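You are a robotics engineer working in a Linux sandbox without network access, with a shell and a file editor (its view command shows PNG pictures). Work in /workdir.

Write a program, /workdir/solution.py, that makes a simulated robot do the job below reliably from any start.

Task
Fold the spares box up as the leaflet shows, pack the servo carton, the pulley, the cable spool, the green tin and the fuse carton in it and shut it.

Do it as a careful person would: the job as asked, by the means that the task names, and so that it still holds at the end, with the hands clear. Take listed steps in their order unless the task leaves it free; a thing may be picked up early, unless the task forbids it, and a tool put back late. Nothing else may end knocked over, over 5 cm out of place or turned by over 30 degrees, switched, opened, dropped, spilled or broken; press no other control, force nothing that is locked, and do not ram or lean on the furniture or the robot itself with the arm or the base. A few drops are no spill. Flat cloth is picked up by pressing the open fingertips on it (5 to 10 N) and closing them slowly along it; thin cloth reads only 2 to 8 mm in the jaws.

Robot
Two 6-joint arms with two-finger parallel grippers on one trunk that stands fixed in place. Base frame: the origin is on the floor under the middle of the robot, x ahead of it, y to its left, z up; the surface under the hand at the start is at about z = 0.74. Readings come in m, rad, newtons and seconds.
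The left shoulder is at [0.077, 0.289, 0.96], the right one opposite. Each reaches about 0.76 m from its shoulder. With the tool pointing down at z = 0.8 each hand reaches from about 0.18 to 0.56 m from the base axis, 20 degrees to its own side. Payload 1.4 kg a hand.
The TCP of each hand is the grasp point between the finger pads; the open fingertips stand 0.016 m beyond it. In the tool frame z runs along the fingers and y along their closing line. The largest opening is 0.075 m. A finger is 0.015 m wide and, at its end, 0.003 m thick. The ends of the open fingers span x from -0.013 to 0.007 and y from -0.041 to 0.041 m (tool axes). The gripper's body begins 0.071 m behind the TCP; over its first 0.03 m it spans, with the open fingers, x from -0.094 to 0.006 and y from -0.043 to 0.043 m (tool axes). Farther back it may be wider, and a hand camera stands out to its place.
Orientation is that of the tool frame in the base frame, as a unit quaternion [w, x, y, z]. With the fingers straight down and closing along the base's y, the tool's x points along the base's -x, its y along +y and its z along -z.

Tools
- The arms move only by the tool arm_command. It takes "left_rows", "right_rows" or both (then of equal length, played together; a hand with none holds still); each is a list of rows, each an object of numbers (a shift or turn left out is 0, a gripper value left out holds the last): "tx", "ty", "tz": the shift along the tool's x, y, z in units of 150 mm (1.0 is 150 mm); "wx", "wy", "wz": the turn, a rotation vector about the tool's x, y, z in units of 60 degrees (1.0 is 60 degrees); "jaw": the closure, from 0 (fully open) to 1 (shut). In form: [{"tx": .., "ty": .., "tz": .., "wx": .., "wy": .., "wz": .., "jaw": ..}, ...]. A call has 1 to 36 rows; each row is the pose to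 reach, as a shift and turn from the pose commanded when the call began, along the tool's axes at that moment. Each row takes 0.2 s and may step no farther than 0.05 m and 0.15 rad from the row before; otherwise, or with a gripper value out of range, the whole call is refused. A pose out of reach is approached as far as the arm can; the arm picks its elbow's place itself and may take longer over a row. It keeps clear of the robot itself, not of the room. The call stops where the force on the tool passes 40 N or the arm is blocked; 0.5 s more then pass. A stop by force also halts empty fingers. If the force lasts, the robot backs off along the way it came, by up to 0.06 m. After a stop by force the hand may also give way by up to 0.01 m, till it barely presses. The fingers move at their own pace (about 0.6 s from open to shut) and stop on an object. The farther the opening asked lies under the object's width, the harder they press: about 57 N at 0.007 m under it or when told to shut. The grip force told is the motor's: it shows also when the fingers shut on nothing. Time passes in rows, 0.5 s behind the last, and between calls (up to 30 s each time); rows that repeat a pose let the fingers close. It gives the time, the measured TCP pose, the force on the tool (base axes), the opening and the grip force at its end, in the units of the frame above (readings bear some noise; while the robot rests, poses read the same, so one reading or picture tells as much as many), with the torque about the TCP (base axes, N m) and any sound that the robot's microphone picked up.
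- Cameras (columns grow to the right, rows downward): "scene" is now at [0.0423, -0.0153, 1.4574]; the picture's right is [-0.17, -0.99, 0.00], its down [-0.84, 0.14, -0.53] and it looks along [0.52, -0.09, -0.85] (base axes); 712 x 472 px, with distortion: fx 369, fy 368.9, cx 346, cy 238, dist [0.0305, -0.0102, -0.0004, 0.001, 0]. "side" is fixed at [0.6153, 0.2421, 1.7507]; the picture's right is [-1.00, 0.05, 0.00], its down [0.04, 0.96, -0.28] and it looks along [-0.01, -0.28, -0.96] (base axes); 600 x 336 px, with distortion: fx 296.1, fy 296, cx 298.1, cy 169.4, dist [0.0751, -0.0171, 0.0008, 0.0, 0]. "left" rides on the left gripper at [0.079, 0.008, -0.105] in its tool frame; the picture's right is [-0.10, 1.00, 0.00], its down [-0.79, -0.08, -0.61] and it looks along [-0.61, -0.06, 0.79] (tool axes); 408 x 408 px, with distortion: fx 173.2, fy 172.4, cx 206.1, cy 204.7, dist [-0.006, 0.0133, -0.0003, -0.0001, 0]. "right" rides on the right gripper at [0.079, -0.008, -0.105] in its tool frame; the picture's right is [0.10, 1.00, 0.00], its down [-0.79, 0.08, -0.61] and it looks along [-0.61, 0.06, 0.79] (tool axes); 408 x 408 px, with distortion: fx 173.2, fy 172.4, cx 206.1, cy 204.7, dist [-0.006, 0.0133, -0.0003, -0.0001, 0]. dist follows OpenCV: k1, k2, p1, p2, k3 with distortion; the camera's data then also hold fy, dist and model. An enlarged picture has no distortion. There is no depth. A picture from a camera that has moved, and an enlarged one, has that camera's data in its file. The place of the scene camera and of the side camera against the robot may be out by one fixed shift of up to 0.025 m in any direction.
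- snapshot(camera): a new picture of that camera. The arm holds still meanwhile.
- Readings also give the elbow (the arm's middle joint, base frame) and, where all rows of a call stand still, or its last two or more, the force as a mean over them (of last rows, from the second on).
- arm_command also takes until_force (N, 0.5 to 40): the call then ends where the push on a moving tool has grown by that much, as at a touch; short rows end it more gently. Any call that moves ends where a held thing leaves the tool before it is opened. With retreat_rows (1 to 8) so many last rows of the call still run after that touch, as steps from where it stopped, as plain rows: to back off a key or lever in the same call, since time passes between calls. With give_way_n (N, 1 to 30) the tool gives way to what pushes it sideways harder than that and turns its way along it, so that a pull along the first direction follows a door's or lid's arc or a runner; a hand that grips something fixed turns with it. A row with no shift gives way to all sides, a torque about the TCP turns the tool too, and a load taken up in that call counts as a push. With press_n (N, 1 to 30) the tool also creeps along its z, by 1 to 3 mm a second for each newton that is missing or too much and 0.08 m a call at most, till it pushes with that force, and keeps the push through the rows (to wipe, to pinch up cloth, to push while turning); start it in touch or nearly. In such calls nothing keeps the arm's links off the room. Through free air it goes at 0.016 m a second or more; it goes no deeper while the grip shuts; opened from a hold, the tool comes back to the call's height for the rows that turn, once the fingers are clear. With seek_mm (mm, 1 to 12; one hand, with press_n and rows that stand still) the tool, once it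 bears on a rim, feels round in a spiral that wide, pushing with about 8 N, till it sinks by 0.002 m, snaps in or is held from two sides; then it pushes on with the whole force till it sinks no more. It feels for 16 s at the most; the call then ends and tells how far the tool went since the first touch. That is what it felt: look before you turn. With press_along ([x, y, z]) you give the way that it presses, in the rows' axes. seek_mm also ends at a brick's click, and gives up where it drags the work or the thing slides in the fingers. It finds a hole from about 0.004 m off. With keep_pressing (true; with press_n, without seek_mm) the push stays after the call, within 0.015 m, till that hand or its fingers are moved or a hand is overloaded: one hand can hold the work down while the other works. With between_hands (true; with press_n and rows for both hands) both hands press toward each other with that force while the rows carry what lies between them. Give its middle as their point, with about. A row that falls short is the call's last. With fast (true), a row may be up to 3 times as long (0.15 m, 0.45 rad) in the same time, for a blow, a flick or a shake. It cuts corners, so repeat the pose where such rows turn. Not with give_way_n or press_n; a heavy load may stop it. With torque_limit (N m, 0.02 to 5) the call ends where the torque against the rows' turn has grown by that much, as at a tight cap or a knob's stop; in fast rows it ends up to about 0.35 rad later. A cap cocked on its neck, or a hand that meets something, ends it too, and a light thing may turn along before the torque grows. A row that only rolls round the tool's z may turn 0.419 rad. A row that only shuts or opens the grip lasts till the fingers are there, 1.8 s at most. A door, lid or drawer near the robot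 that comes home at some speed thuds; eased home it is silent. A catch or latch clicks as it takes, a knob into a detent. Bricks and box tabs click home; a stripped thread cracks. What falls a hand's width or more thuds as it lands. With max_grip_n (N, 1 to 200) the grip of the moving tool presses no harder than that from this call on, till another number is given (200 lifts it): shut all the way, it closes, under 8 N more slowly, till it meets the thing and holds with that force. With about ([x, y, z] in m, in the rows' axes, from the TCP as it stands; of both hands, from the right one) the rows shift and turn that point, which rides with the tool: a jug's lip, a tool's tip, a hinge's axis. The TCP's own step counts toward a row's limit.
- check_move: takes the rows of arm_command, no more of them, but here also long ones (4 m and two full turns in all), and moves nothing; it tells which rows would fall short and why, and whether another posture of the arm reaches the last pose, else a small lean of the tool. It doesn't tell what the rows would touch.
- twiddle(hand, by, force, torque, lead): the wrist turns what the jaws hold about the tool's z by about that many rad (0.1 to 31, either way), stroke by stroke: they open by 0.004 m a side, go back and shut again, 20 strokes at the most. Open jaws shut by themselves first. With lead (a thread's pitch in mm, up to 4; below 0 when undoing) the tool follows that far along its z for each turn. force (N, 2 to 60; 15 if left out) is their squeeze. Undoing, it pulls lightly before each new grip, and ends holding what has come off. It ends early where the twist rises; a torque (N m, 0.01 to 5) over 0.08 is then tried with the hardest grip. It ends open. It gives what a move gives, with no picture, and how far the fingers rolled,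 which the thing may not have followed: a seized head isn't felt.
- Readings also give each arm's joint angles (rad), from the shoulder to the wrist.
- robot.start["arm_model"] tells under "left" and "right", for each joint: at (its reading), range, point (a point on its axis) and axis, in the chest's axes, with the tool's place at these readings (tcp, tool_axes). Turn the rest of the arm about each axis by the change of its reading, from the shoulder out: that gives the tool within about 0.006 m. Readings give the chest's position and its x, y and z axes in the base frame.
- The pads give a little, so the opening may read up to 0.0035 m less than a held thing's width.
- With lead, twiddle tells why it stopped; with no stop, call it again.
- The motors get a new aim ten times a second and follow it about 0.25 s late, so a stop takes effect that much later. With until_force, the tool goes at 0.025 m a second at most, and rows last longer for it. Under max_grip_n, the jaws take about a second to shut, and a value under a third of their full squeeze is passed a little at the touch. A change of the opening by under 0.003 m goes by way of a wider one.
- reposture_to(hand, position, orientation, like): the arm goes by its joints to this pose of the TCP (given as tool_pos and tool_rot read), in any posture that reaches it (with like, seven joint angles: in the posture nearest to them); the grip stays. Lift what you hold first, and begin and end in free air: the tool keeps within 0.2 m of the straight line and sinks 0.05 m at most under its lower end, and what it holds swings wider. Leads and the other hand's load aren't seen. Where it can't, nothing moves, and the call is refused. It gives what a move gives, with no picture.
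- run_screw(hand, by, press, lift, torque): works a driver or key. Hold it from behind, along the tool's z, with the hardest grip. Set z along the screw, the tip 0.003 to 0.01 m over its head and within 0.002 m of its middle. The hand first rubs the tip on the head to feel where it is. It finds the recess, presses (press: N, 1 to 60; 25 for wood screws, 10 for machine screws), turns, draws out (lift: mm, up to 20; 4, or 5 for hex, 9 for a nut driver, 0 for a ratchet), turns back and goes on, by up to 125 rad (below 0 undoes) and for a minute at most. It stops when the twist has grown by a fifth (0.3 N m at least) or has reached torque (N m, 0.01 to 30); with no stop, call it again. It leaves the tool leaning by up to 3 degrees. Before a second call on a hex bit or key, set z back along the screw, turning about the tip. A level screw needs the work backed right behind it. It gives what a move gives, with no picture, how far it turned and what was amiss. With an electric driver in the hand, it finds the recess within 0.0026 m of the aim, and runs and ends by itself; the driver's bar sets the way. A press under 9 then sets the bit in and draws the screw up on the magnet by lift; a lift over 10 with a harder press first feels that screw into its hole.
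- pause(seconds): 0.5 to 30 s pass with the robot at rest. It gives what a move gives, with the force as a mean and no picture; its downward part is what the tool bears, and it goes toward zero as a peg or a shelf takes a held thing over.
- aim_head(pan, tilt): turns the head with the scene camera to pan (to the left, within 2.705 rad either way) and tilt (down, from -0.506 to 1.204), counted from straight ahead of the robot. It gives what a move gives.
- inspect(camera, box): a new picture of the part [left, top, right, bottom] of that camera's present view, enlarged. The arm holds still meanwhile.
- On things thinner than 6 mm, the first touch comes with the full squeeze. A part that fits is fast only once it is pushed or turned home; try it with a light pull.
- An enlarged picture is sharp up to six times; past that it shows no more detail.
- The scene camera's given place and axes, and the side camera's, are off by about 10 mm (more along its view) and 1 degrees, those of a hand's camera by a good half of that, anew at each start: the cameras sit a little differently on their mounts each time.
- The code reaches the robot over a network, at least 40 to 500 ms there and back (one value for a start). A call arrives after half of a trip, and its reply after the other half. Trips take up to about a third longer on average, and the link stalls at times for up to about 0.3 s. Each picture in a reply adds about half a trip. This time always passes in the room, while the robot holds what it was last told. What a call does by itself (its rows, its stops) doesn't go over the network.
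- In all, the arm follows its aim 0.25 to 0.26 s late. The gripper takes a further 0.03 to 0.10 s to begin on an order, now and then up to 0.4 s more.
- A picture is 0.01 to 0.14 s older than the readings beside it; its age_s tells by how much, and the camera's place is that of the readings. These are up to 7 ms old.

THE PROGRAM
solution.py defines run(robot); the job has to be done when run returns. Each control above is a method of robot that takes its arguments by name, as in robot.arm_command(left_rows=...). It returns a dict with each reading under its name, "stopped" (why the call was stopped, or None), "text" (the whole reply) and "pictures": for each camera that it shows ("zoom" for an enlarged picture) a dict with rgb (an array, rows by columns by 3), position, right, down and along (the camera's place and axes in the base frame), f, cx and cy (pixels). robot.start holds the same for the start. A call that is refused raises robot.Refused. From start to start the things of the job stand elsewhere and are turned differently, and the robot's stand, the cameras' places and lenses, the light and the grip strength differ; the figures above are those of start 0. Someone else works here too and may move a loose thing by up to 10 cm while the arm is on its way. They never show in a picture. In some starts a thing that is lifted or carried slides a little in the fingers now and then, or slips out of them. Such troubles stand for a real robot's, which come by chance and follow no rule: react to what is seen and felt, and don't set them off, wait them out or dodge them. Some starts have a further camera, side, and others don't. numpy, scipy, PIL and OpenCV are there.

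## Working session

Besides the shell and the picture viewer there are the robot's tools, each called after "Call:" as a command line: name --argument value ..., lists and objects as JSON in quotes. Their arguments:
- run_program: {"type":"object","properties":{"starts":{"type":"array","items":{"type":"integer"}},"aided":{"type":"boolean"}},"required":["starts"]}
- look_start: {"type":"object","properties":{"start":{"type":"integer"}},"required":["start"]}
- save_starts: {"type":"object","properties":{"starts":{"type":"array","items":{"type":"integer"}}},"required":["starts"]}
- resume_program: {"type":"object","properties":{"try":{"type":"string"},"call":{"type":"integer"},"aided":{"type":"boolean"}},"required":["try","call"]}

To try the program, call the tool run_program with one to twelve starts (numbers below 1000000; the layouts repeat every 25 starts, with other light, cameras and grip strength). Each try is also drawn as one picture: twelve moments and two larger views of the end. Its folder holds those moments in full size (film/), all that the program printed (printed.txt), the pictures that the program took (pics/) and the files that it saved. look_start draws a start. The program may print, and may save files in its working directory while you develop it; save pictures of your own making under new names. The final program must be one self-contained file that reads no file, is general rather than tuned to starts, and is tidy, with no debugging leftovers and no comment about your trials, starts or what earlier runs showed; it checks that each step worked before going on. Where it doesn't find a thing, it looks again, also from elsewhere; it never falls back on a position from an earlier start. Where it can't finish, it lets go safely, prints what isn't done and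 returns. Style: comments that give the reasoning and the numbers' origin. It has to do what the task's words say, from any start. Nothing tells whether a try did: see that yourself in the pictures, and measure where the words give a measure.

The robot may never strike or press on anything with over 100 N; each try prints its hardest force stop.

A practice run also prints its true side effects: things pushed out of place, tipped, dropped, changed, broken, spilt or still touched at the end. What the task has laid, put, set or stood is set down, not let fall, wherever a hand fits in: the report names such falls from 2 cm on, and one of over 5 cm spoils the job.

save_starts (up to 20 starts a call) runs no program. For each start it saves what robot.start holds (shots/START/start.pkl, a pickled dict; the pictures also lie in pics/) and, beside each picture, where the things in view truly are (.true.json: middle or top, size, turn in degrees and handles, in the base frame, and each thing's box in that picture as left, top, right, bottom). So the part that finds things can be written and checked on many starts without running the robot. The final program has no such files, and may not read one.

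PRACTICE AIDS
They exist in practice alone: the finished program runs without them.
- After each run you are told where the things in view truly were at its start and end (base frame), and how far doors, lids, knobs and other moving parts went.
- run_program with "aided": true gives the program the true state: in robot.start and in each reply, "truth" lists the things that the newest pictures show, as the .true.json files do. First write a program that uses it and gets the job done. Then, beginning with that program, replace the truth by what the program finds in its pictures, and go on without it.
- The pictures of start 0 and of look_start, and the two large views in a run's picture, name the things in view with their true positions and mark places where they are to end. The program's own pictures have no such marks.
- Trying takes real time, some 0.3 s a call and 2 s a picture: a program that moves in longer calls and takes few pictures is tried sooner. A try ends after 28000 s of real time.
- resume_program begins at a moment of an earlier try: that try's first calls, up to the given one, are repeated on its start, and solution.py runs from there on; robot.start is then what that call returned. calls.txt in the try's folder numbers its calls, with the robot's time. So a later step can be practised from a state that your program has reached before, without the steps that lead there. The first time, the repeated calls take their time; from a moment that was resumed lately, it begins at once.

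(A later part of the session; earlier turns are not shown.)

```bash
cd /workdir/dev; cat p1_geom.py p2_box.py
```

```text
import itertools
import math

import cv2
import numpy as np
from scipy.ndimage import distance_transform_edt, map_coordinates
from scipy.sparse import coo_matrix
from scipy.sparse.csgraph import dijkstra
from scipy.spatial import cKDTree
from scipy.spatial.distance import cdist

# ---------------------------------------------------------------- geometry
# Lengths are in mm throughout (the robot's metres are converted where they come in and go out),
# poses are 4x4 matrices, and angles are in degrees except for joint angles.

EX, EY, UP = np.eye(3)
TABLE_Z = 740.0


class Failed(Exception):
    """A step that could not be done or could not be confirmed."""


def unit(v):
    v = np.asarray(v, float)
    return v / np.linalg.norm(v)


def cross(a, b):
    a, b = np.asarray(a), np.asarray(b)
    return a[..., [1, 2, 0]] * b[..., [2, 0, 1]] - a[..., [2, 0, 1]] * b[..., [1, 2, 0]]


def cos(deg):
    return math.cos(math.radians(deg))


def sin(deg):
    return math.sin(math.radians(deg))


def wrap(deg):
    return (deg + 180.0) % 360.0 - 180.0


def from_rotvec(w):
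    return cv2.Rodrigues(np.asarray(w, float))[0]


def to_rotvec(R):
    w = np.array([R[2, 1] - R[1, 2], R[0, 2] - R[2, 0], R[1, 0] - R[0, 1]]) / 2
    s, c = np.linalg.norm(w), (np.trace(R) - 1) / 2
    if s > 1e-6:
        return w / s * math.atan2(s, c)
    return w if c > 0 else cv2.Rodrigues(np.ascontiguousarray(R))[0][:, 0]


def rot(axis, deg):
    return from_rotvec(unit(axis) * math.radians(deg))


def pose(p, R=None):
    T = np.eye(4)
    T[:3, 3] = p
    if R is not None:
        T[:3, :3] = R
    return T


def inverse(T):
    return pose(-T[:3, :3].T @ T[:3, 3], T[:3, :3].T)


def apply(T, p):
    return np.asarray(p, float) @ T[:3, :3].T + T[:3, 3]


def apply_each(poses, points):
    return points @ np.swapaxes(poses[..., :3, :3], -1, -2) + poses[..., None, :3, 3]


def about(point, R):
    """The turn R about a point."""
    point = np.asarray(point, float)
    return pose(point - R @ point, R)


def nudge(x):
    """The pose for a shift x[:3] and a rotation vector x[3:]."""
    return pose(x[:3], from_rotvec(x[3:6]))


def gap(A, B):
    """The inverse of nudge: what leads from A to B, in A's axes."""
    D = inverse(A) @ B
    return np.r_[D[:3, 3], to_rotvec(D[:3, :3])]


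def jacobian(f, x, steps):
    y = f(x)
    return y, np.column_stack([(f(x + d) - y) / d.sum() for d in np.diag(steps)])


def blend(A, B, s):
    return A @ nudge(s * gap(A, B))


def axes(z, x):
    """The rotation whose z lies along z and whose x is as near to x as it can be."""
    z = unit(z)
    x = unit(np.asarray(x, float) - np.dot(x, z) * z)
    return np.column_stack([x, cross(z, x), z])


def on_table(x, y, yaw):
    """The pose, or an array of poses, of a thing that stands on the table."""
    T = np.zeros(np.shape(x) + (4, 4)) + pose(TABLE_Z * UP)
    T[..., 0, 0] = T[..., 1, 1] = np.cos(np.radians(yaw))
    T[..., 1, 0], T[..., 0, 1] = np.sin(np.radians(yaw)), -np.sin(np.radians(yaw))
    T[..., 0, 3], T[..., 1, 3] = x, y
    return T


def yaw_of(T):
    return math.degrees(math.atan2(T[1, 0], T[0, 0]))


# ---------------------------------------------------------------- the arms
# Link lengths and joint ranges are those of robot.start["arm_model"], brought to the posture with
# the upper arm upright and the forearm and tool level. "Tool pose" below always means the frame
# of the TCP moved out to the middle of the fingers' flat ends, since the tips do all the work.

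SIDE = {'left': 1.0, 'right': -1.0}
TIP = np.array([2.0, 0.0, 16.0])
UPPER, FORE, FORE_SKEW = 264.0, math.hypot(245, 60), math.atan2(60, 245)
WRIST = 74.0
REACH = np.array([44.0, 0.0, 166.2]) + TIP
LOW = np.array([-2.583, -1.536, 0.035, -1.536, 0.035, -2.059])
HIGH = np.array([3.019, 2.059, 3.054, 1.536, 3.107, 2.059])


def shoulder(hand):
    return np.array([60.0, 300.0 * SIDE[hand], 960.0])


def chain(hand, q):
    """The tool pose for six joint angles, with a point on each joint's axis and that axis.

    Like the two functions after it, this takes one posture or a whole array of them.
    """
    s = SIDE[hand]
    q1, q2, q3, q4, q5, q6 = np.moveaxis(q, -1, 0)[..., None]
    out = np.cos(q1) * EX - s * np.sin(q1) * EY
    side = cross(UP, out)
    fore, pitch = q2 + q3 - FORE_SKEW, q2 + q3 + q4 - math.pi / 2
    ahead = np.cos(pitch) * out - np.sin(pitch) * UP
    under = cross(side, ahead)
    p0 = shoulder(hand) + 0 * out
    p1 = p0 + 20.0 * out
    p2 = p1 + UPPER * (np.sin(q2) * out + np.cos(q2) * UP)
    p3 = p2 + FORE * (np.sin(fore) * out + np.cos(fore) * UP)
    p4 = p3 + WRIST * ahead
    z = np.sin(q5) * ahead - s * np.cos(q5) * side
    x = np.cos(q6) * under - s * np.sin(q6) * cross(z, under)
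    T = np.zeros(out.shape[:-1] + (4, 4))
    T[..., :3, :] = np.stack([x, cross(z, x), z, p4 + REACH[0] * x + REACH[2] * z], -1)
    T[..., 3, 3] = 1
    return T, np.stack([p0, p1, p2, p3, p4, p4], -2), np.stack([0 * out - s * UP, side, side, side, -s * under, -s * z], -2)


def joints_for(hand, T):
    """The elbow-up joint angles for a tool pose, ranges unchecked; too far off, the elbow is straight."""
    s = SIDE[hand]
    x, z = T[..., :3, 0], T[..., :3, 2]
    c = T[..., :3, 3] - REACH[0] * x - REACH[2] * z - shoulder(hand)
    bearing = np.arctan2(c[..., 1], c[..., 0])
    out = np.cos(bearing)[..., None] * EX + np.sin(bearing)[..., None] * EY
    yaw = np.arcsin(np.clip((z * cross(UP, out)).sum(-1), -1, 1))
    pitch = np.arctan2(-z[..., 2], (z * out).sum(-1))
    r = np.hypot(c[..., 0], c[..., 1]) - 20.0 - WRIST * np.cos(pitch)
    h = c[..., 2] + WRIST * np.sin(pitch)
    bend = np.arccos(np.clip((r * r + h * h - UPPER ** 2 - FORE ** 2) / (2 * UPPER * FORE), -1, 1))
    q2 = np.arctan2(r, h) - np.arctan2(FORE * np.sin(bend), UPPER + FORE * np.cos(bend))
    q3 = bend + FORE_SKEW
    under = -np.sin(pitch)[..., None] * out - np.cos(pitch)[..., None] * UP
    roll = np.arctan2((cross(under, x) * z).sum(-1), (under * x).sum(-1))
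    return np.stack([-s * bearing, q2, q3, pitch - q2 - q3 + math.pi / 2, math.pi / 2 + s * yaw, -s * roll], -1)


def slack(q):
    """How far (rad) the nearest joint is from its end; a nearly straight elbow counts as an end."""
    return np.minimum(np.minimum(q - LOW, HIGH - q).min(-1), q[..., 2] - FORE_SKEW - 0.15)


class ArmModel:
    """What lies between an arm's joint readings and its true tool pose.

    x holds six joint offsets (rad), the shift and tilt of the arm's foot, and the shift and turn
    of the hand camera on its mount. SPREAD is how far each may be off, after the task's sheet.
    """
    SPREAD = np.r_[0.025, 0.025, 0.025, 0.05, 0.05, 0.06, [2.0] * 3, 0.01, 0.01, 1e-4, [8.0] * 3, [0.012] * 3]
    # Rough masses (kg) of upper arm, forearm, wrist and gripper, and the give of each joint
    # (rad per N m), as fitted to hand-camera views.
    MASS = np.array([1.3, 1.0, 0.45, 0.4, 0.65])
    GIVE = np.radians([0.0, 0.06, 0.15, 0.2, 0.2, 0.0])

    def __init__(self, hand, mount):
        self.hand, self.mount, self.x = hand, mount, np.zeros(18)

    def sag(self, q):
        T, p, a = chain(self.hand, q)
        middles = np.array([(p[1] + p[2]) / 2, (p[2] + p[3]) / 2, (p[3] + p[4]) / 2,
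                            apply(T, [-46, 0, -166]), apply(T, [-42, 0, -101])])
        torque = np.zeros(6)
        for i in range(1, 5):
            lever = self.MASS[i - 1:] @ (middles[i - 1:] - p[i])
            torque[i] = cross(lever, -0.00981 * UP) @ a[i]
        return self.GIVE * torque

    def foot(self, x):
        return pose(shoulder(self.hand)) @ nudge(x[6:12]) @ pose(-shoulder(self.hand))

    def tool(self, q, x=None):
        x = self.x if x is None else x
        return self.foot(x) @ chain(self.hand, q + x[:6] + self.sag(q))[0]

    def lens(self, x=None):
        """The hand camera's pose in the tool's frame."""
        return self.mount @ nudge((self.x if x is None else x)[12:])

    def joints_for(self, T):
        return joints_for(self.hand, inverse(self.foot(self.x)) @ T)

    def readings_for(self, T):
        q = self.joints_for(T)
        return q - self.x[:6] - self.sag(q)

    def slack(self, q):
        """The slack of both the true joints and their readings, since each has to stay in range."""
        return np.minimum(slack(q), slack(q - self.x[:6]))

# ---------------------------------------------------------------- the box
# Box frame: origin on the table under the middle of the floor panel, x to the right, y towards the
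# lid. Outlines and creases were measured on the flat blank; the card is 3 mm thick.

CARD = 3.0
HALF_W, HALF_D = 111.5, 76.5


def both_halves(half):
    return half + [(-x, y) for x, y in reversed(half)]


def panel_table():
    """name -> (parent, a point on the crease, direction away from the parent, outline)"""
    table = {
        'floor': (None, (0, HALF_D), (0, -1), both_halves([(HALF_W, -HALF_D), (HALF_W, HALF_D)])),
        'front': ('floor', (0, -HALF_D), (0, -1), both_halves([(112.7, -121.6), (112.7, -80), (HALF_W, -HALF_D)])),
        'top': ('front', (0, -121.6), (0, -1), both_halves([(108.5, -128.4), (108.5, -121.6)])),
        'inner': ('top', (0, -128.4), (0, -1),
                  both_halves([(44, -172), (45.5, -175), (76.5, -175), (78, -172), (105.8, -172), (108.5, -128.4)])),
        'back': ('floor', (0, HALF_D), (0, 1), both_halves([(HALF_W, HALF_D), (HALF_W, 121.7)])),
        'lid': ('back', (0, 121.7), (0, 1), both_halves([(107.7, 121.7), (107.7, 265)])),
        'flap': ('lid', (0, 265), (0, 1), both_halves([(101.5, 265), (90, 300.2)])),
    }
    right = {
        'side': ('floor', (HALF_W, 0), (1, 0), [(HALF_W, -73.3), (156.5, -73.3), (156.5, 73.3), (HALF_W, 73.3)]),
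        'front ear': ('side', (0, -73.3), (0, -1),
                      [(114.5, -132.1), (144.3, -132.1), (154.6, -112.6), (154.6, -73.3), (114.5, -73.3)]),
        'back ear': ('side', (0, 73.3), (0, 1), [(114.7, 73.3), (154.5, 73.3), (154.5, 105.7), (144.3, 126), (114.7, 126)]),
        'wing': ('lid', (107.3, 0), (1, 0), [(107.3, 127.8), (114, 129.4), (122, 134.9), (130, 144), (137, 155),
                                             (143.5, 168.3), (143.5, 243.3), (107.3, 257.3)]),
    }
    for word, s in (('right ', 1), ('left ', -1)):
        for name, (parent, point, away, outline) in right.items():
            table[word + name] = (word + parent if parent == 'side' else parent, (s * point[0], point[1]),
                                  (s * away[0], away[1]), [(s * x, y) for x, y in outline[::s]])
    return table


PANELS = panel_table()
SLOTS = [[(43.7, -72.2), (43.7, -67.9), (79.8, -67.9), (79.8, -72.2)],
         [(-79.8, -72.2), (-79.8, -67.9), (-43.7, -67.9), (-43.7, -72.2)]]


def mid_plane(points):
    points = np.asarray(points, float)
    return np.c_[points, np.full(len(points), CARD / 2)]


def tipped(deg):
    """The floor's pose when it is tipped up about the back wall's crease."""
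    return about([0, HALF_D, CARD / 2], rot(EX, -deg))


def panel_poses(angles):
    """Where each panel lies in the box frame when the creases stand at these angles (0 is flat).

    The angle 'floor' tips the floor up while the back wall stays as it is.
    """
    poses = {}
    for name, (parent, point, away, _) in PANELS.items():
        if parent is None:
            poses[name] = tipped(angles.get(name, 0.0))
        elif name == 'back':
            poses[name] = tipped(-angles.get(name, 0.0))
        else:
            poses[name] = poses[parent] @ about([*point, CARD / 2], rot([away[1], -away[0], 0], angles.get(name, 0.0)))
    return poses


def carried_by(name):
    """The panel and all that hang on it."""
    return [name] + [n for child, p in PANELS.items() if p[0] == name and child != 'back' for n in carried_by(child)]


def edge_samples():
    """Points 1 mm apart on every panel's rim, with the rim's direction and the panel's number."""
    points, along, owner = [], [], []
    for k, (name, panel) in enumerate(PANELS.items()):
        for outline in [panel[3]] + (SLOTS if name == 'floor' else []):
            corners = mid_plane(outline)
            for a, b in zip(corners, np.roll(corners, -1, axis=0)):
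                n = max(1, round(np.linalg.norm(b - a)))
                points.append(a + ((np.arange(n) + 0.5) / n)[:, None] * (b - a))
                along.append(np.tile(unit(b - a), (n, 1)))
                owner += [k] * n
    return np.concatenate(points), np.concatenate(along), np.array(owner)


RIM, RIM_ALONG, RIM_OWNER = edge_samples()


# ---------------------------------------------------------------- pictures

class Picture:
    """A camera picture with its lens; 'flat' pixels are those of the same lens without distortion."""

    def __init__(self, data):
        self.rgb = data['rgb']
        self.size = self.rgb.shape[1::-1]
        self.f = np.array([data['f'], data.get('fy', data['f'])], float)
        self.centre = np.array([data['cx'], data['cy']], float)
        self.K = np.array([[self.f[0], 0, self.centre[0]], [0, self.f[1], self.centre[1]], [0, 0, 1]])
        self.dist = np.array(data.get('dist', np.zeros(5)), float)
        u, _, v = np.linalg.svd(np.column_stack([data['right'], data['down'], data['along']]))
        self.told = pose(np.array(data['position']) * 1000, u @ v)
        self.found_rim = None

    def flat(self, X):
        """Flat pixels of points given in the camera's frame."""
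        return X[..., :2] / np.maximum(X[..., 2:], 1.0) * self.f + self.centre

    def pixels(self, X):
        """True pixels of points given in the camera's frame."""
        p = X[..., :2] / np.maximum(X[..., 2:], 1.0)
        x, y = p[..., 0], p[..., 1]
        r2 = np.minimum(x * x + y * y, 3.0)
        k1, k2, p1, p2 = self.dist[:4]
        g = 1 + k1 * r2 + k2 * r2 * r2
        p = np.stack([x * g + 2 * p1 * x * y + p2 * (r2 + 2 * x * x), y * g + p1 * (r2 + 2 * y * y) + 2 * p2 * x * y], -1)
        return p * self.f + self.centre

    def flatten(self, uv):
        return cv2.undistortPoints(np.array(uv, float).reshape(-1, 1, 2), self.K, self.dist, P=self.K)[:, 0]

    def warmth(self):
        """+1 on card and -1 on the blue table, whatever the light; None if either isn't in view."""
        f = cv2.GaussianBlur(self.rgb.astype('f4'), (0, 0), 0.7)
        c = (f[..., 0] - f[..., 2]) / (f[..., 0] + f[..., 2] + 15)
        warm, cold = c[c > 0.16], c[c < -0.05]
        if len(warm) < 200 or len(cold) < 30:
            return None
        hi, lo = np.median(warm), np.median(cold)
        return (c - (hi + lo) / 2) / ((hi - lo) / 2)

    def rim(self):
        """Flat pixels where card meets table, with normals that point to the table."""
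        if self.found_rim is None:
            self.found_rim = np.zeros((0, 2)), np.zeros((0, 2))
            c = self.warmth()
            if c is not None:
                found = []
                for dy, dx in ((0, 1), (1, 0)):
                    a, b = c[:c.shape[0] - dy, :c.shape[1] - dx], c[dy:, dx:]
                    v, u = np.nonzero(a * b < 0)
                    s = a[v, u] / (a[v, u] - b[v, u])
                    found.append(np.c_[u + s * dx, v + s * dy])
                p = np.concatenate(found)
                n = -np.c_[sample(cv2.Sobel(c, cv2.CV_32F, 1, 0), p), sample(cv2.Sobel(c, cv2.CV_32F, 0, 1), p)]
                n /= np.linalg.norm(n, axis=1, keepdims=True) + 1e-9
                # The robot's greys lie between the two colours, so its outlines drop out here.
                ok = (sample(c, p - 2.5 * n) > 0.55) & (sample(c, p + 2.5 * n) < -0.55)
                if ok.any():
                    self.found_rim = self.flatten(p[ok]), n[ok]
        return self.found_rim


def sample(image, uv):
    return map_coordinates(image, [uv[..., 1], uv[..., 0]], order=1, mode='nearest')


def clip_near(X, near=15.0):
    """The part of a polygon that lies in front of the camera."""
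    out = []
    for a, b in zip(X, np.roll(X, -1, axis=0)):
        if a[2] >= near:
            out.append(a)
        if (a[2] >= near) != (b[2] >= near):
            out.append(a + (b - a) * (near - a[2]) / (b[2] - a[2]))
    return np.array(out)


def silhouette(picture, view, poses):
    """The box's shadow in flat pixels, at twice the size; view takes the box frame to the camera's."""
    mask = np.zeros((2 * picture.size[1], 2 * picture.size[0]), np.uint8)
    for name, panel in PANELS.items():
        for outline, value in [(panel[3], 1)] + ([(s, 0) for s in SLOTS] if name == 'floor' else []):
            X = clip_near(apply(view @ poses[name], mid_plane(outline)))
            if len(X) > 2:
                cv2.fillPoly(mask, [np.round(picture.flat(X) * 16).astype(np.int32)], value, shift=3)
    return mask


class Fit:
    """The result of fit_box: camera (in the box frame), angles, their covariance and the support."""

    def __init__(self, camera, angles, free, cov, count, share):
        self.camera, self.angles, self.cov, self.count, self.share = camera, angles, cov, count, share
        self.doubt = {name: math.degrees(math.sqrt(cov[6 + i, 6 + i])) for i, name in enumerate(free)}


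def fit_box(picture, camera, cov, angles=None, doubt=None, widest=8.0):
    """Lays the box model over the line where card meets table in a picture.

    camera is the guessed camera pose in the box frame and cov its covariance; angles are the
    guessed creases, of which those in doubt (name -> degrees) are fitted too. The search narrows
    from 'widest' pixels to half a pixel, with Cauchy weights against stray edges.
    """
    angles, doubt = dict(angles or {}), doubt or {}
    free, names = list(doubt), list(PANELS)
    n = 6 + len(free)
    prior = np.zeros((n, n))
    prior[:6, :6] = np.linalg.inv(cov)
    prior[6:, 6:] = np.diag([math.radians(doubt[k]) ** -2 for k in free])
    seen, seen_normal = picture.rim()
    guess, start = camera, [angles.get(k, 0.0) for k in free]
    information, count, share = prior, 0, 0.0
    scales = [s for s in (20, 14, 10, 7, 5, 3.5, 2.5, 1.7, 1.2, 0.8, 0.6, 0.5) if s <= widest]
    for scale in scales if len(seen) >= 20 else []:
        view, poses = inverse(camera), panel_poses(angles)
        frames = np.array([view @ poses[k] for k in names])[RIM_OWNER]
        X = np.einsum('nij,nj->ni', frames[:, :3, :3], RIM) + frames[:, :3, 3]
        along, face = np.einsum('nij,nj->ni', frames[:, :3, :3], RIM_ALONG), frames[:, :3, 2]
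        uv = picture.flat(X)
        normal = (picture.flat(X + along) - uv)[:, ::-1] * [1, -1]
        normal /= np.linalg.norm(normal, axis=1, keepdims=True) + 1e-9
        mask = silhouette(picture, view, poses)
        ahead, behind = (sample(mask, 2 * (uv + k * normal)) > 0 for k in (1.1, -1.1))
        normal[ahead] *= -1
        keep = np.nonzero((ahead != behind) & (X[:, 2] > 20) & (uv > -2).all(1) & (uv < np.add(picture.size, 2)).all(1))[0]
        if len(keep) < 20:
            break
        # A cut edge that faces the camera shows dark, and the colour changes in its middle;
        # elsewhere the rim is that of the card's near face.
        hidden_cut = (np.cross(along, face) * X).sum(1) > 0
        X = X - (hidden_cut * np.sign((face * X).sum(1)) * CARD / 2)[:, None] * face
        uv = picture.flat(X)
        turn_cost = 4.0 + 3.0 * scale
        distance, i = cKDTree(np.c_[uv[keep], normal[keep] * turn_cost]).query(np.c_[seen, seen_normal * turn_cost])
        ok = distance < 4 * scale + 3
        i = keep[i[ok]]
        error = ((uv[i] - seen[ok]) * normal[i]).sum(1)
        pull = normal[i] * picture.f / X[i, 2:]
        pull = np.c_[pull, -(pull * X[i, :2]).sum(1) / X[i, 2]]
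        J = np.zeros((len(i), n))
        J[:, :3], J[:, 3:6] = -pull, np.cross(pull, X[i])
        for j, name in enumerate(free):
            _, point, away, _ = PANELS[name]
            T = view @ poses[name]
            swing = np.cross(T[:3, :3] @ [away[1], -away[0], 0], X[i] - apply(T, [*point, CARD / 2]))
            J[:, 6 + j] = (swing * pull).sum(1) * np.isin(RIM_OWNER[i], [names.index(k) for k in carried_by(name)])
        off = np.r_[gap(guess, camera), np.radians([angles.get(k, 0.0) - a for k, a in zip(free, start)])]
        step = np.zeros(n)
        for _ in range(4):
            # Neighbouring pixels err alike, so about four of them count as one.
            weight = 1 / (scale ** 2 + (error + J @ step) ** 2) / 4
            information = J.T @ (weight[:, None] * J) + prior
            step = -np.linalg.solve(information, J.T @ (weight * error) + prior @ off)
        camera = camera @ nudge(step)
        for j, name in enumerate(free):
            angles[name] = angles.get(name, 0.0) + math.degrees(step[6 + j])
        count = int((np.abs(error + J @ step) < 1.0).sum())
        share = count / len(seen)
    return Fit(camera, angles, free, np.linalg.inv(information), count, share)


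def spread(mm, deg):
    return np.diag([mm ** 2] * 3 + [math.radians(deg) ** 2] * 3)
```

```bash
cd /workdir/dev; cat p3_rig.py p4_room.py
```

```text
# ---------------------------------------------------------------- moving

def from_quaternion(w, x, y, z):
    v = np.array([x, y, z]) * math.copysign(1.0, w)
    s = np.linalg.norm(v)
    return from_rotvec(v / max(s, 1e-9) * 2 * math.atan2(s, abs(w)))


def to_quaternion(R):
    w = to_rotvec(R)
    angle = np.linalg.norm(w)
    return [math.cos(angle / 2), *map(float, w / max(angle, 1e-9) * math.sin(angle / 2))]


def fractions(legs, mm, deg):
    """Equal parts that cut every leg (a pair of poses) into steps no longer than these."""
    steps = [gap(a, b) for a, b in legs]
    n = max(1, *(math.ceil(max(np.linalg.norm(d[:3]) / mm, math.degrees(np.linalg.norm(d[3:])) / deg) - 1e-3) for d in steps))
    return np.arange(1, n + 1) / n


class Key:
    """A state of a hand: its true tool pose, its opening, and the force (N) and torque (N mm, about
    the tool's origin) that it is to put on the work, in base axes."""

    def __init__(self, T, jaw=None, force=(0, 0, 0), torque=(0, 0, 0), at=None):
        self.T, self.jaw = T, jaw
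        self.load = np.r_[force, np.add(torque, 0 if at is None else cross(at - T[:3, 3], force))].astype(float)

    def with_jaw(self, jaw):
        return Key(self.T, jaw, self.load[:3], self.load[3:])

    def within(self, frame):
        """This key, given in a frame, in the base frame."""
        return Key(frame @ self.T, self.jaw, frame[:3, :3] @ self.load[:3], frame[:3, :3] @ self.load[3:])

    def raised(self, mm):
        """The same pose higher up, and without its load."""
        return Key(pose(UP * mm) @ self.T, self.jaw)

    def towards(self, other, s):
        load = self.load + s * (other.load - self.load)
        return Key(blend(self.T, other.T, s), self.jaw + s * (other.jaw - self.jaw), load[:3], load[3:])


class Arm:
    """One arm's state. 'key' is what was last asked of it and 'sent' the pose that the controller
    holds for that. The joints are springs, so a load is asked for by sending each joint that much
    further; 'trim' is a further joint offset that makes up for friction."""

    STIFFNESS = np.array([80.0, 80.0, 80.0, 10.0, 10.0, 10.0]) * 1000

    def __init__(self, hand, start):
        self.hand = hand
        self.read(start)
        self.model = ArmModel(hand, inverse(self.told) @ Picture(start['pictures'][hand]).told)
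        self.sent, self.trim, self.key = self.told, np.zeros(6), Key(self.at, self.width)
        self.adrift = False

    def read(self, reply):
        h = self.hand
        self.told = pose(np.array(reply[h + '_tool_pos']) * 1000, from_quaternion(*reply[h + '_tool_rot'])) @ pose(TIP)
        # The pose is given with more digits than the joint angles are.
        self.q = joints_for(h, self.told)
        self.force = np.array(reply.get(h + '_mean force', reply[h + '_ft_force']))
        self.torque = np.array(reply[h + '_wrist_torque']) * 1000
        self.width = reply[h + '_grip_width'] * 1000

    @property
    def at(self):
        return self.model.tool(self.q)

    @property
    def camera(self):
        return self.at @ self.model.lens()

    @property
    def lag(self):
        return float(np.linalg.norm((self.key.T - self.at)[:3, 3]))

    @classmethod
    def spring(cls, hand, q, force, torque):
        """How much further the joints have to be sent to bear a load."""
        T, p, a = chain(hand, q)
        return (a * (cross(T[..., None, :3, 3] - p, force[..., None, :]) + torque[..., None, :])).sum(-1) / cls.STIFFNESS

    def order(self, key):
        """The pose to send for a key."""
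        q = self.model.readings_for(key.T)
        q = q + self.trim + self.spring(self.hand, q, key.load[:3], key.load[3:])
        if min(slack(q), slack(self.model.joints_for(key.T))) < -0.03:
            raise Failed(f'the {self.hand} arm cannot reach {np.round(key.T[:3, 3])}')
        return chain(self.hand, q)[0]


class Rig:
    """The robot, moved in true (calibrated) coordinates."""

    def __init__(self, robot):
        self.robot = robot
        self.arms = {hand: Arm(hand, robot.start) for hand in SIDE}
        self.reply, self.clicks = robot.start, 0

    def __getitem__(self, hand):
        return self.arms[hand]

    def take(self, reply):
        self.reply = reply
        self.clicks += sum(line.count('click') for line in reply['text'].splitlines() if line.startswith('heard'))
        for arm in self.arms.values():
            arm.read(reply)
        return reply['stopped']

    def pause(self, seconds=0.5):
        self.take(self.robot.pause(seconds=seconds))

    def picture(self, camera):
        return Picture(self.robot.snapshot(camera=camera)['pictures'][camera])

    def zoom(self, camera, box):
        return Picture(self.robot.inspect(camera=camera, box=[int(v) for v in box])['pictures']['zoom'])

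    def play(self, paths, step=20.0, turn=7.0, hold=0, **options):
        """Runs the hands through their lists of keys or poses (hand -> list, equally long) together.

        Each leg is cut into rows of at most step mm and turn degrees, and within the controller's
        own limit for a row (50 mm, 0.15 rad). Returns why it stopped, or None.
        """
        rows = {h: [(self[h].sent, self[h].key)] for h in paths}
        for keys in zip(*paths.values()):
            keys = [k if isinstance(k, Key) else Key(k) for k in keys]
            legs = {h: (rows[h][-1][1], k.with_jaw(rows[h][-1][1].jaw if k.jaw is None else k.jaw)) for h, k in zip(paths, keys)}
            for s in fractions([(a.T, b.T) for a, b in legs.values()], step, turn):
                goals = {h: a.towards(b, s) for h, (a, b) in legs.items()}
                ends = {h: (rows[h][-1][0], self[h].order(key)) for h, key in goals.items()}
                for part in fractions(ends.values(), 46.0, 8.4):
                    for h, (a, b) in ends.items():
                        rows[h].append((blend(a, b, part), goals[h]))
        return self.send({h: r[1:] + r[-1:] * hold for h, r in rows.items()}, **options)

    def send(self, rows, **options):
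        for i in range(0, len(next(iter(rows.values()))), 36):
            part, args = {h: r[i:i + 36] for h, r in rows.items()}, {}
            for h, r in part.items():
                tcp = pose(-TIP)
                steps = [np.r_[gap(self[h].sent @ tcp, T @ tcp) / np.repeat([150.0, math.pi / 3], 3), np.clip(1 - key.jaw / 75, 0, 1)]
                         for T, key in r]
                args[h + '_rows'] = [dict(zip(('tx', 'ty', 'tz', 'wx', 'wy', 'wz', 'jaw'), map(float, s))) for s in steps]
            stopped = self.take(self.robot.arm_command(**args, **options))
            if not stopped and 'out of reach' in self.reply['text']:
                # The controller gave up on some rows; only a last row that fell short matters.
                if any(np.linalg.norm(gap(self[h].told, r[-1][0])[:3]) > 25 + np.linalg.norm(r[-1][1].load[:3]) * 4 for h, r in part.items()):
                    stopped = 'out of reach'
                for h in part:
                    self[h].adrift = True
            if stopped:
                # After a stop the controller holds both hands about where they are.
                for arm in self.arms.values():
                    arm.sent, arm.trim, arm.key = arm.told, np.zeros(6), Key(arm.at, arm.key.jaw)
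                    arm.adrift = True
                return stopped
            for h, r in part.items():
                self[h].sent, self[h].key = r[-1]
        return None

    def move(self, hand, *keys, **options):
        return self.play({hand: keys}, **options)

    def settle(self, hand, within=1.5):
        """Makes up for the joints' friction, which leaves a free hand up to 10 mm short of its key."""
        arm = self[hand]
        for _ in range(3):
            if arm.lag < within:
                break
            arm.trim += np.clip(arm.model.readings_for(arm.key.T) - arm.q, -0.04, 0.04)
            self.move(hand, arm.key, hold=1)

    def grip(self, hand, jaw, rows=3, **options):
        return self.send({hand: [(self[hand].sent, self[hand].key.with_jaw(jaw))] * rows}, **options)

    def jump(self, hand, T):
        """Goes by the joints to a pose in free air; the controller's pose is known exactly after it."""
        arm = self[hand]
        arm.trim, key = np.zeros(6), Key(T, arm.key.jaw)
        sent = arm.order(key)
        stopped = self.take(self.robot.reposture_to(hand=hand, position=[float(v) / 1000 for v in apply(sent, -TIP)],
                                                    orientation=to_quaternion(sent[:3, :3])))
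        arm.sent, arm.key = (arm.told, Key(arm.at, key.jaw)) if stopped else (sent, key)
        arm.adrift = bool(stopped)
        return stopped

# ---------------------------------------------------------------- the room
# Maps of the table top have 5 mm cells, with x down the rows and y along the columns.

CELL, MAP_CORNER = 5.0, np.array([-100.0, -800.0])
CELLS = MAP_CORNER + CELL * np.stack(np.mgrid[:240, :320], -1)
TRAY = np.array([220.0, 300.0])
# The robot's shoulder plate and its trunk, as lowest and highest corners.
BODY = np.array([[[-100.0, -410, 820], [165, 410, 895]], [[-100.0, -120, 0], [110, 120, 1500]]])


def at_height(xy, z=TABLE_Z):
    return np.concatenate([xy, np.full(np.shape(xy)[:-1] + (1,), z)], -1)


def on_map(values, points):
    return sample(values, ((points[..., :2] - MAP_CORNER) / CELL)[..., ::-1])


def from_above(picture, camera, image, xy=CELLS, z=TABLE_Z):
    """An image of this picture's size, redrawn for places on a level plane; 0 where they are out of view."""
    X = apply(inverse(camera), at_height(xy, z))
    uv = np.where(X[..., 2:] > 1, picture.pixels(X), -9).astype('f4')
    return cv2.remap(image, uv[..., 0], uv[..., 1], cv2.INTER_LINEAR)


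def onto_plane(picture, camera, flat, z=TABLE_Z):
    """Where the rays through flat pixels meet a level plane; rays that miss it end far away."""
    rays = np.c_[(flat - picture.centre) / picture.f, np.ones(len(flat))] @ camera[:3, :3].T
    return camera[:3, 3] + rays * ((z - camera[2, 3]) / np.minimum(rays[:, 2:], -1e-3))


def shadow(camera, box, angles):
    """The map of what the box covers as seen from a camera."""
    mask, poses = np.zeros(CELLS.shape[:2], np.uint8), panel_poses(angles)
    for name, panel in PANELS.items():
        rays = apply(box @ poses[name], mid_plane(panel[3])) - camera[:3, 3]
        xy = camera[:2, 3] + rays[:, :2] * (TABLE_Z - camera[2, 3]) / rays[:, 2:]
        cv2.fillPoly(mask, [np.round((xy - MAP_CORNER)[:, ::-1] / CELL * 8).astype(np.int32)], 1, shift=3)
    return mask


def grown(mask, mm):
    return distance_transform_edt(mask == 0) * CELL <= mm


def best_match(evidence, shapes, middle, reach):
    """Slides each shape (a map around 'middle') over the evidence, which is to be high inside it and low
    in a 15 mm rim. Returns the best shape's number, its shift and its score (1 is perfect)."""
    best = None
    for k, shape in enumerate(shapes):
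        rim = grown(shape, 15) & (shape == 0)
        kernel = shape / shape.sum() * 0.6 - rim / rim.sum() * 0.4
        scores = np.fft.irfft2(np.fft.rfft2(evidence) * np.conj(np.fft.rfft2(kernel)))
        scores = np.roll(scores, np.round((middle - MAP_CORNER) / CELL).astype(int), (0, 1))
        scores[np.linalg.norm(CELLS - middle, axis=-1) > reach] = -1
        if best is None or scores.max() > best[2]:
            best = k, CELLS.reshape(-1, 2)[scores.argmax()] - np.round(middle / CELL) * CELL, float(scores.max())
    return best


def level_play(camera, mm, deg):
    """The covariance of a camera's pose in the box frame when the box may have slid and turned so far."""
    slide = jacobian(lambda v: gap(camera, pose([*v[:2], 0], rot(UP, v[2])) @ camera), np.zeros(3), [0.01] * 3)[1]
    return slide @ np.diag([mm ** 2, mm ** 2, deg ** 2]) @ slide.T


def search_box(picture, camera, angles, near=None):
    """The box's rough pose in a picture: anywhere, or within 160 mm and 45 degrees of where it was."""
    warmth = picture.warmth()
    if warmth is None:
        return None
    warmth = from_above(picture, camera, warmth)
    evidence = np.clip(1 - 2 * np.abs(warmth - 1), 0, 1) - np.clip(-1.5 * warmth, 0, 1)
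    middle, yaws = (np.array([450.0, 0]), np.arange(-180, 180, 4)) if near is None else (near[:2, 3], yaw_of(near) + np.arange(-45, 46, 3))
    k, shift, score = best_match(evidence, [shadow(camera, on_table(*middle, yaw), angles) for yaw in yaws], middle, 450 if near is None else 160)
    return on_table(*(middle + shift), yaws[k]) if score > 0.3 else None


class Room:
    """What stands around the work, from scene pictures of the flat blank with the arms in different places.

    Whatever isn't blue table or box in any of them is an obstacle. The tray with its load is low. Other
    things are taken to rise steeply from their outline, as the leaning leaflet does, and beyond the
    table's far left edges there may be a wall.
    """

    def __init__(self, pictures, camera, box, doubt=0.0):
        free = shadow(camera, box, {}) > 0
        near_box = grown(free, 10)
        for picture in pictures:
            warmth = picture.warmth()
            if warmth is not None:
                free |= from_above(picture, camera, warmth) < -0.5
        blue = free & ~near_box
        labels = cv2.connectedComponents(cv2.morphologyEx((free | near_box).astype('u1'), cv2.MORPH_OPEN, np.ones((3, 3))))[1]
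        free = labels == np.bincount(labels[near_box]).argmax()
        free = cv2.morphologyEx(free.astype('u1'), cv2.MORPH_CLOSE, np.ones((3, 3))) > 0
        hull = cv2.convexHull(np.argwhere(free & blue)[:, ::-1].astype(np.int32))
        table = cv2.fillConvexPoly(np.zeros(free.shape, 'u1'), hull, 1) > 0
        self.support = (distance_transform_edt(table) - distance_transform_edt(~table)) * CELL
        beyond = np.any([on_map(self.support, CELLS * part) > 10 for part in np.arange(0.2, 1, 0.02)], axis=0) & ~table
        blocked = ~free & (table | beyond) & (CELLS[..., 0] > 215)

        middle, yaws = np.array([500.0, 0]), np.arange(0, 180, 3)
        shapes = [(np.abs((CELLS - middle) @ rot(UP, yaw)[:2, :2]) < TRAY / 2).all(-1) for yaw in yaws]
        k, shift, score = best_match((blocked & table) - 1.0 * free, shapes, middle, 700)
        self.tray = on_table(*(middle + shift), yaws[k]) if score > 0.6 else None
        if self.tray is not None:
            tray = (np.abs(apply(inverse(self.tray), at_height(CELLS))[..., :2]) - TRAY / 2).max(-1)
            blocked &= tray > 25
        blocked = grown(blocked, doubt)
        self.height = np.where(blocked, 60 + 2.5 * CELL * distance_transform_edt(blocked), -1.0)
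        self.height[grown(beyond & (CELLS[..., 1] > 0), doubt)] = 1000
        if self.tray is not None:
            self.height[tray < 3] = 30
        self.raise_field()

    def raise_field(self):
        layers = np.arange(0, 600, 10.0)
        self.field = distance_transform_edt(layers > self.height[..., None], (CELL, CELL, 10.0)).astype('f4') - CELL / 2

    def distance(self, points):
        """How far points are from the things on the table and from the robot's own body."""
        index = (points - [*MAP_CORNER, TABLE_Z]) / [CELL, CELL, 10.0]
        gaps = map_coordinates(self.field, np.moveaxis(index, -1, 0), order=1, mode='nearest')
        for low, high in BODY:
            gaps = np.minimum(gaps, np.linalg.norm(points - np.clip(points, low, high), axis=-1) - 8)
        return gaps

    def margin(self, balls):
        """The room that an arm has; the balls stand about 8 mm proud of the parts that they cover."""
        return (np.minimum(balls[..., 2] - TABLE_Z, self.distance(balls)) + 8 - RADII).min(-1)
```

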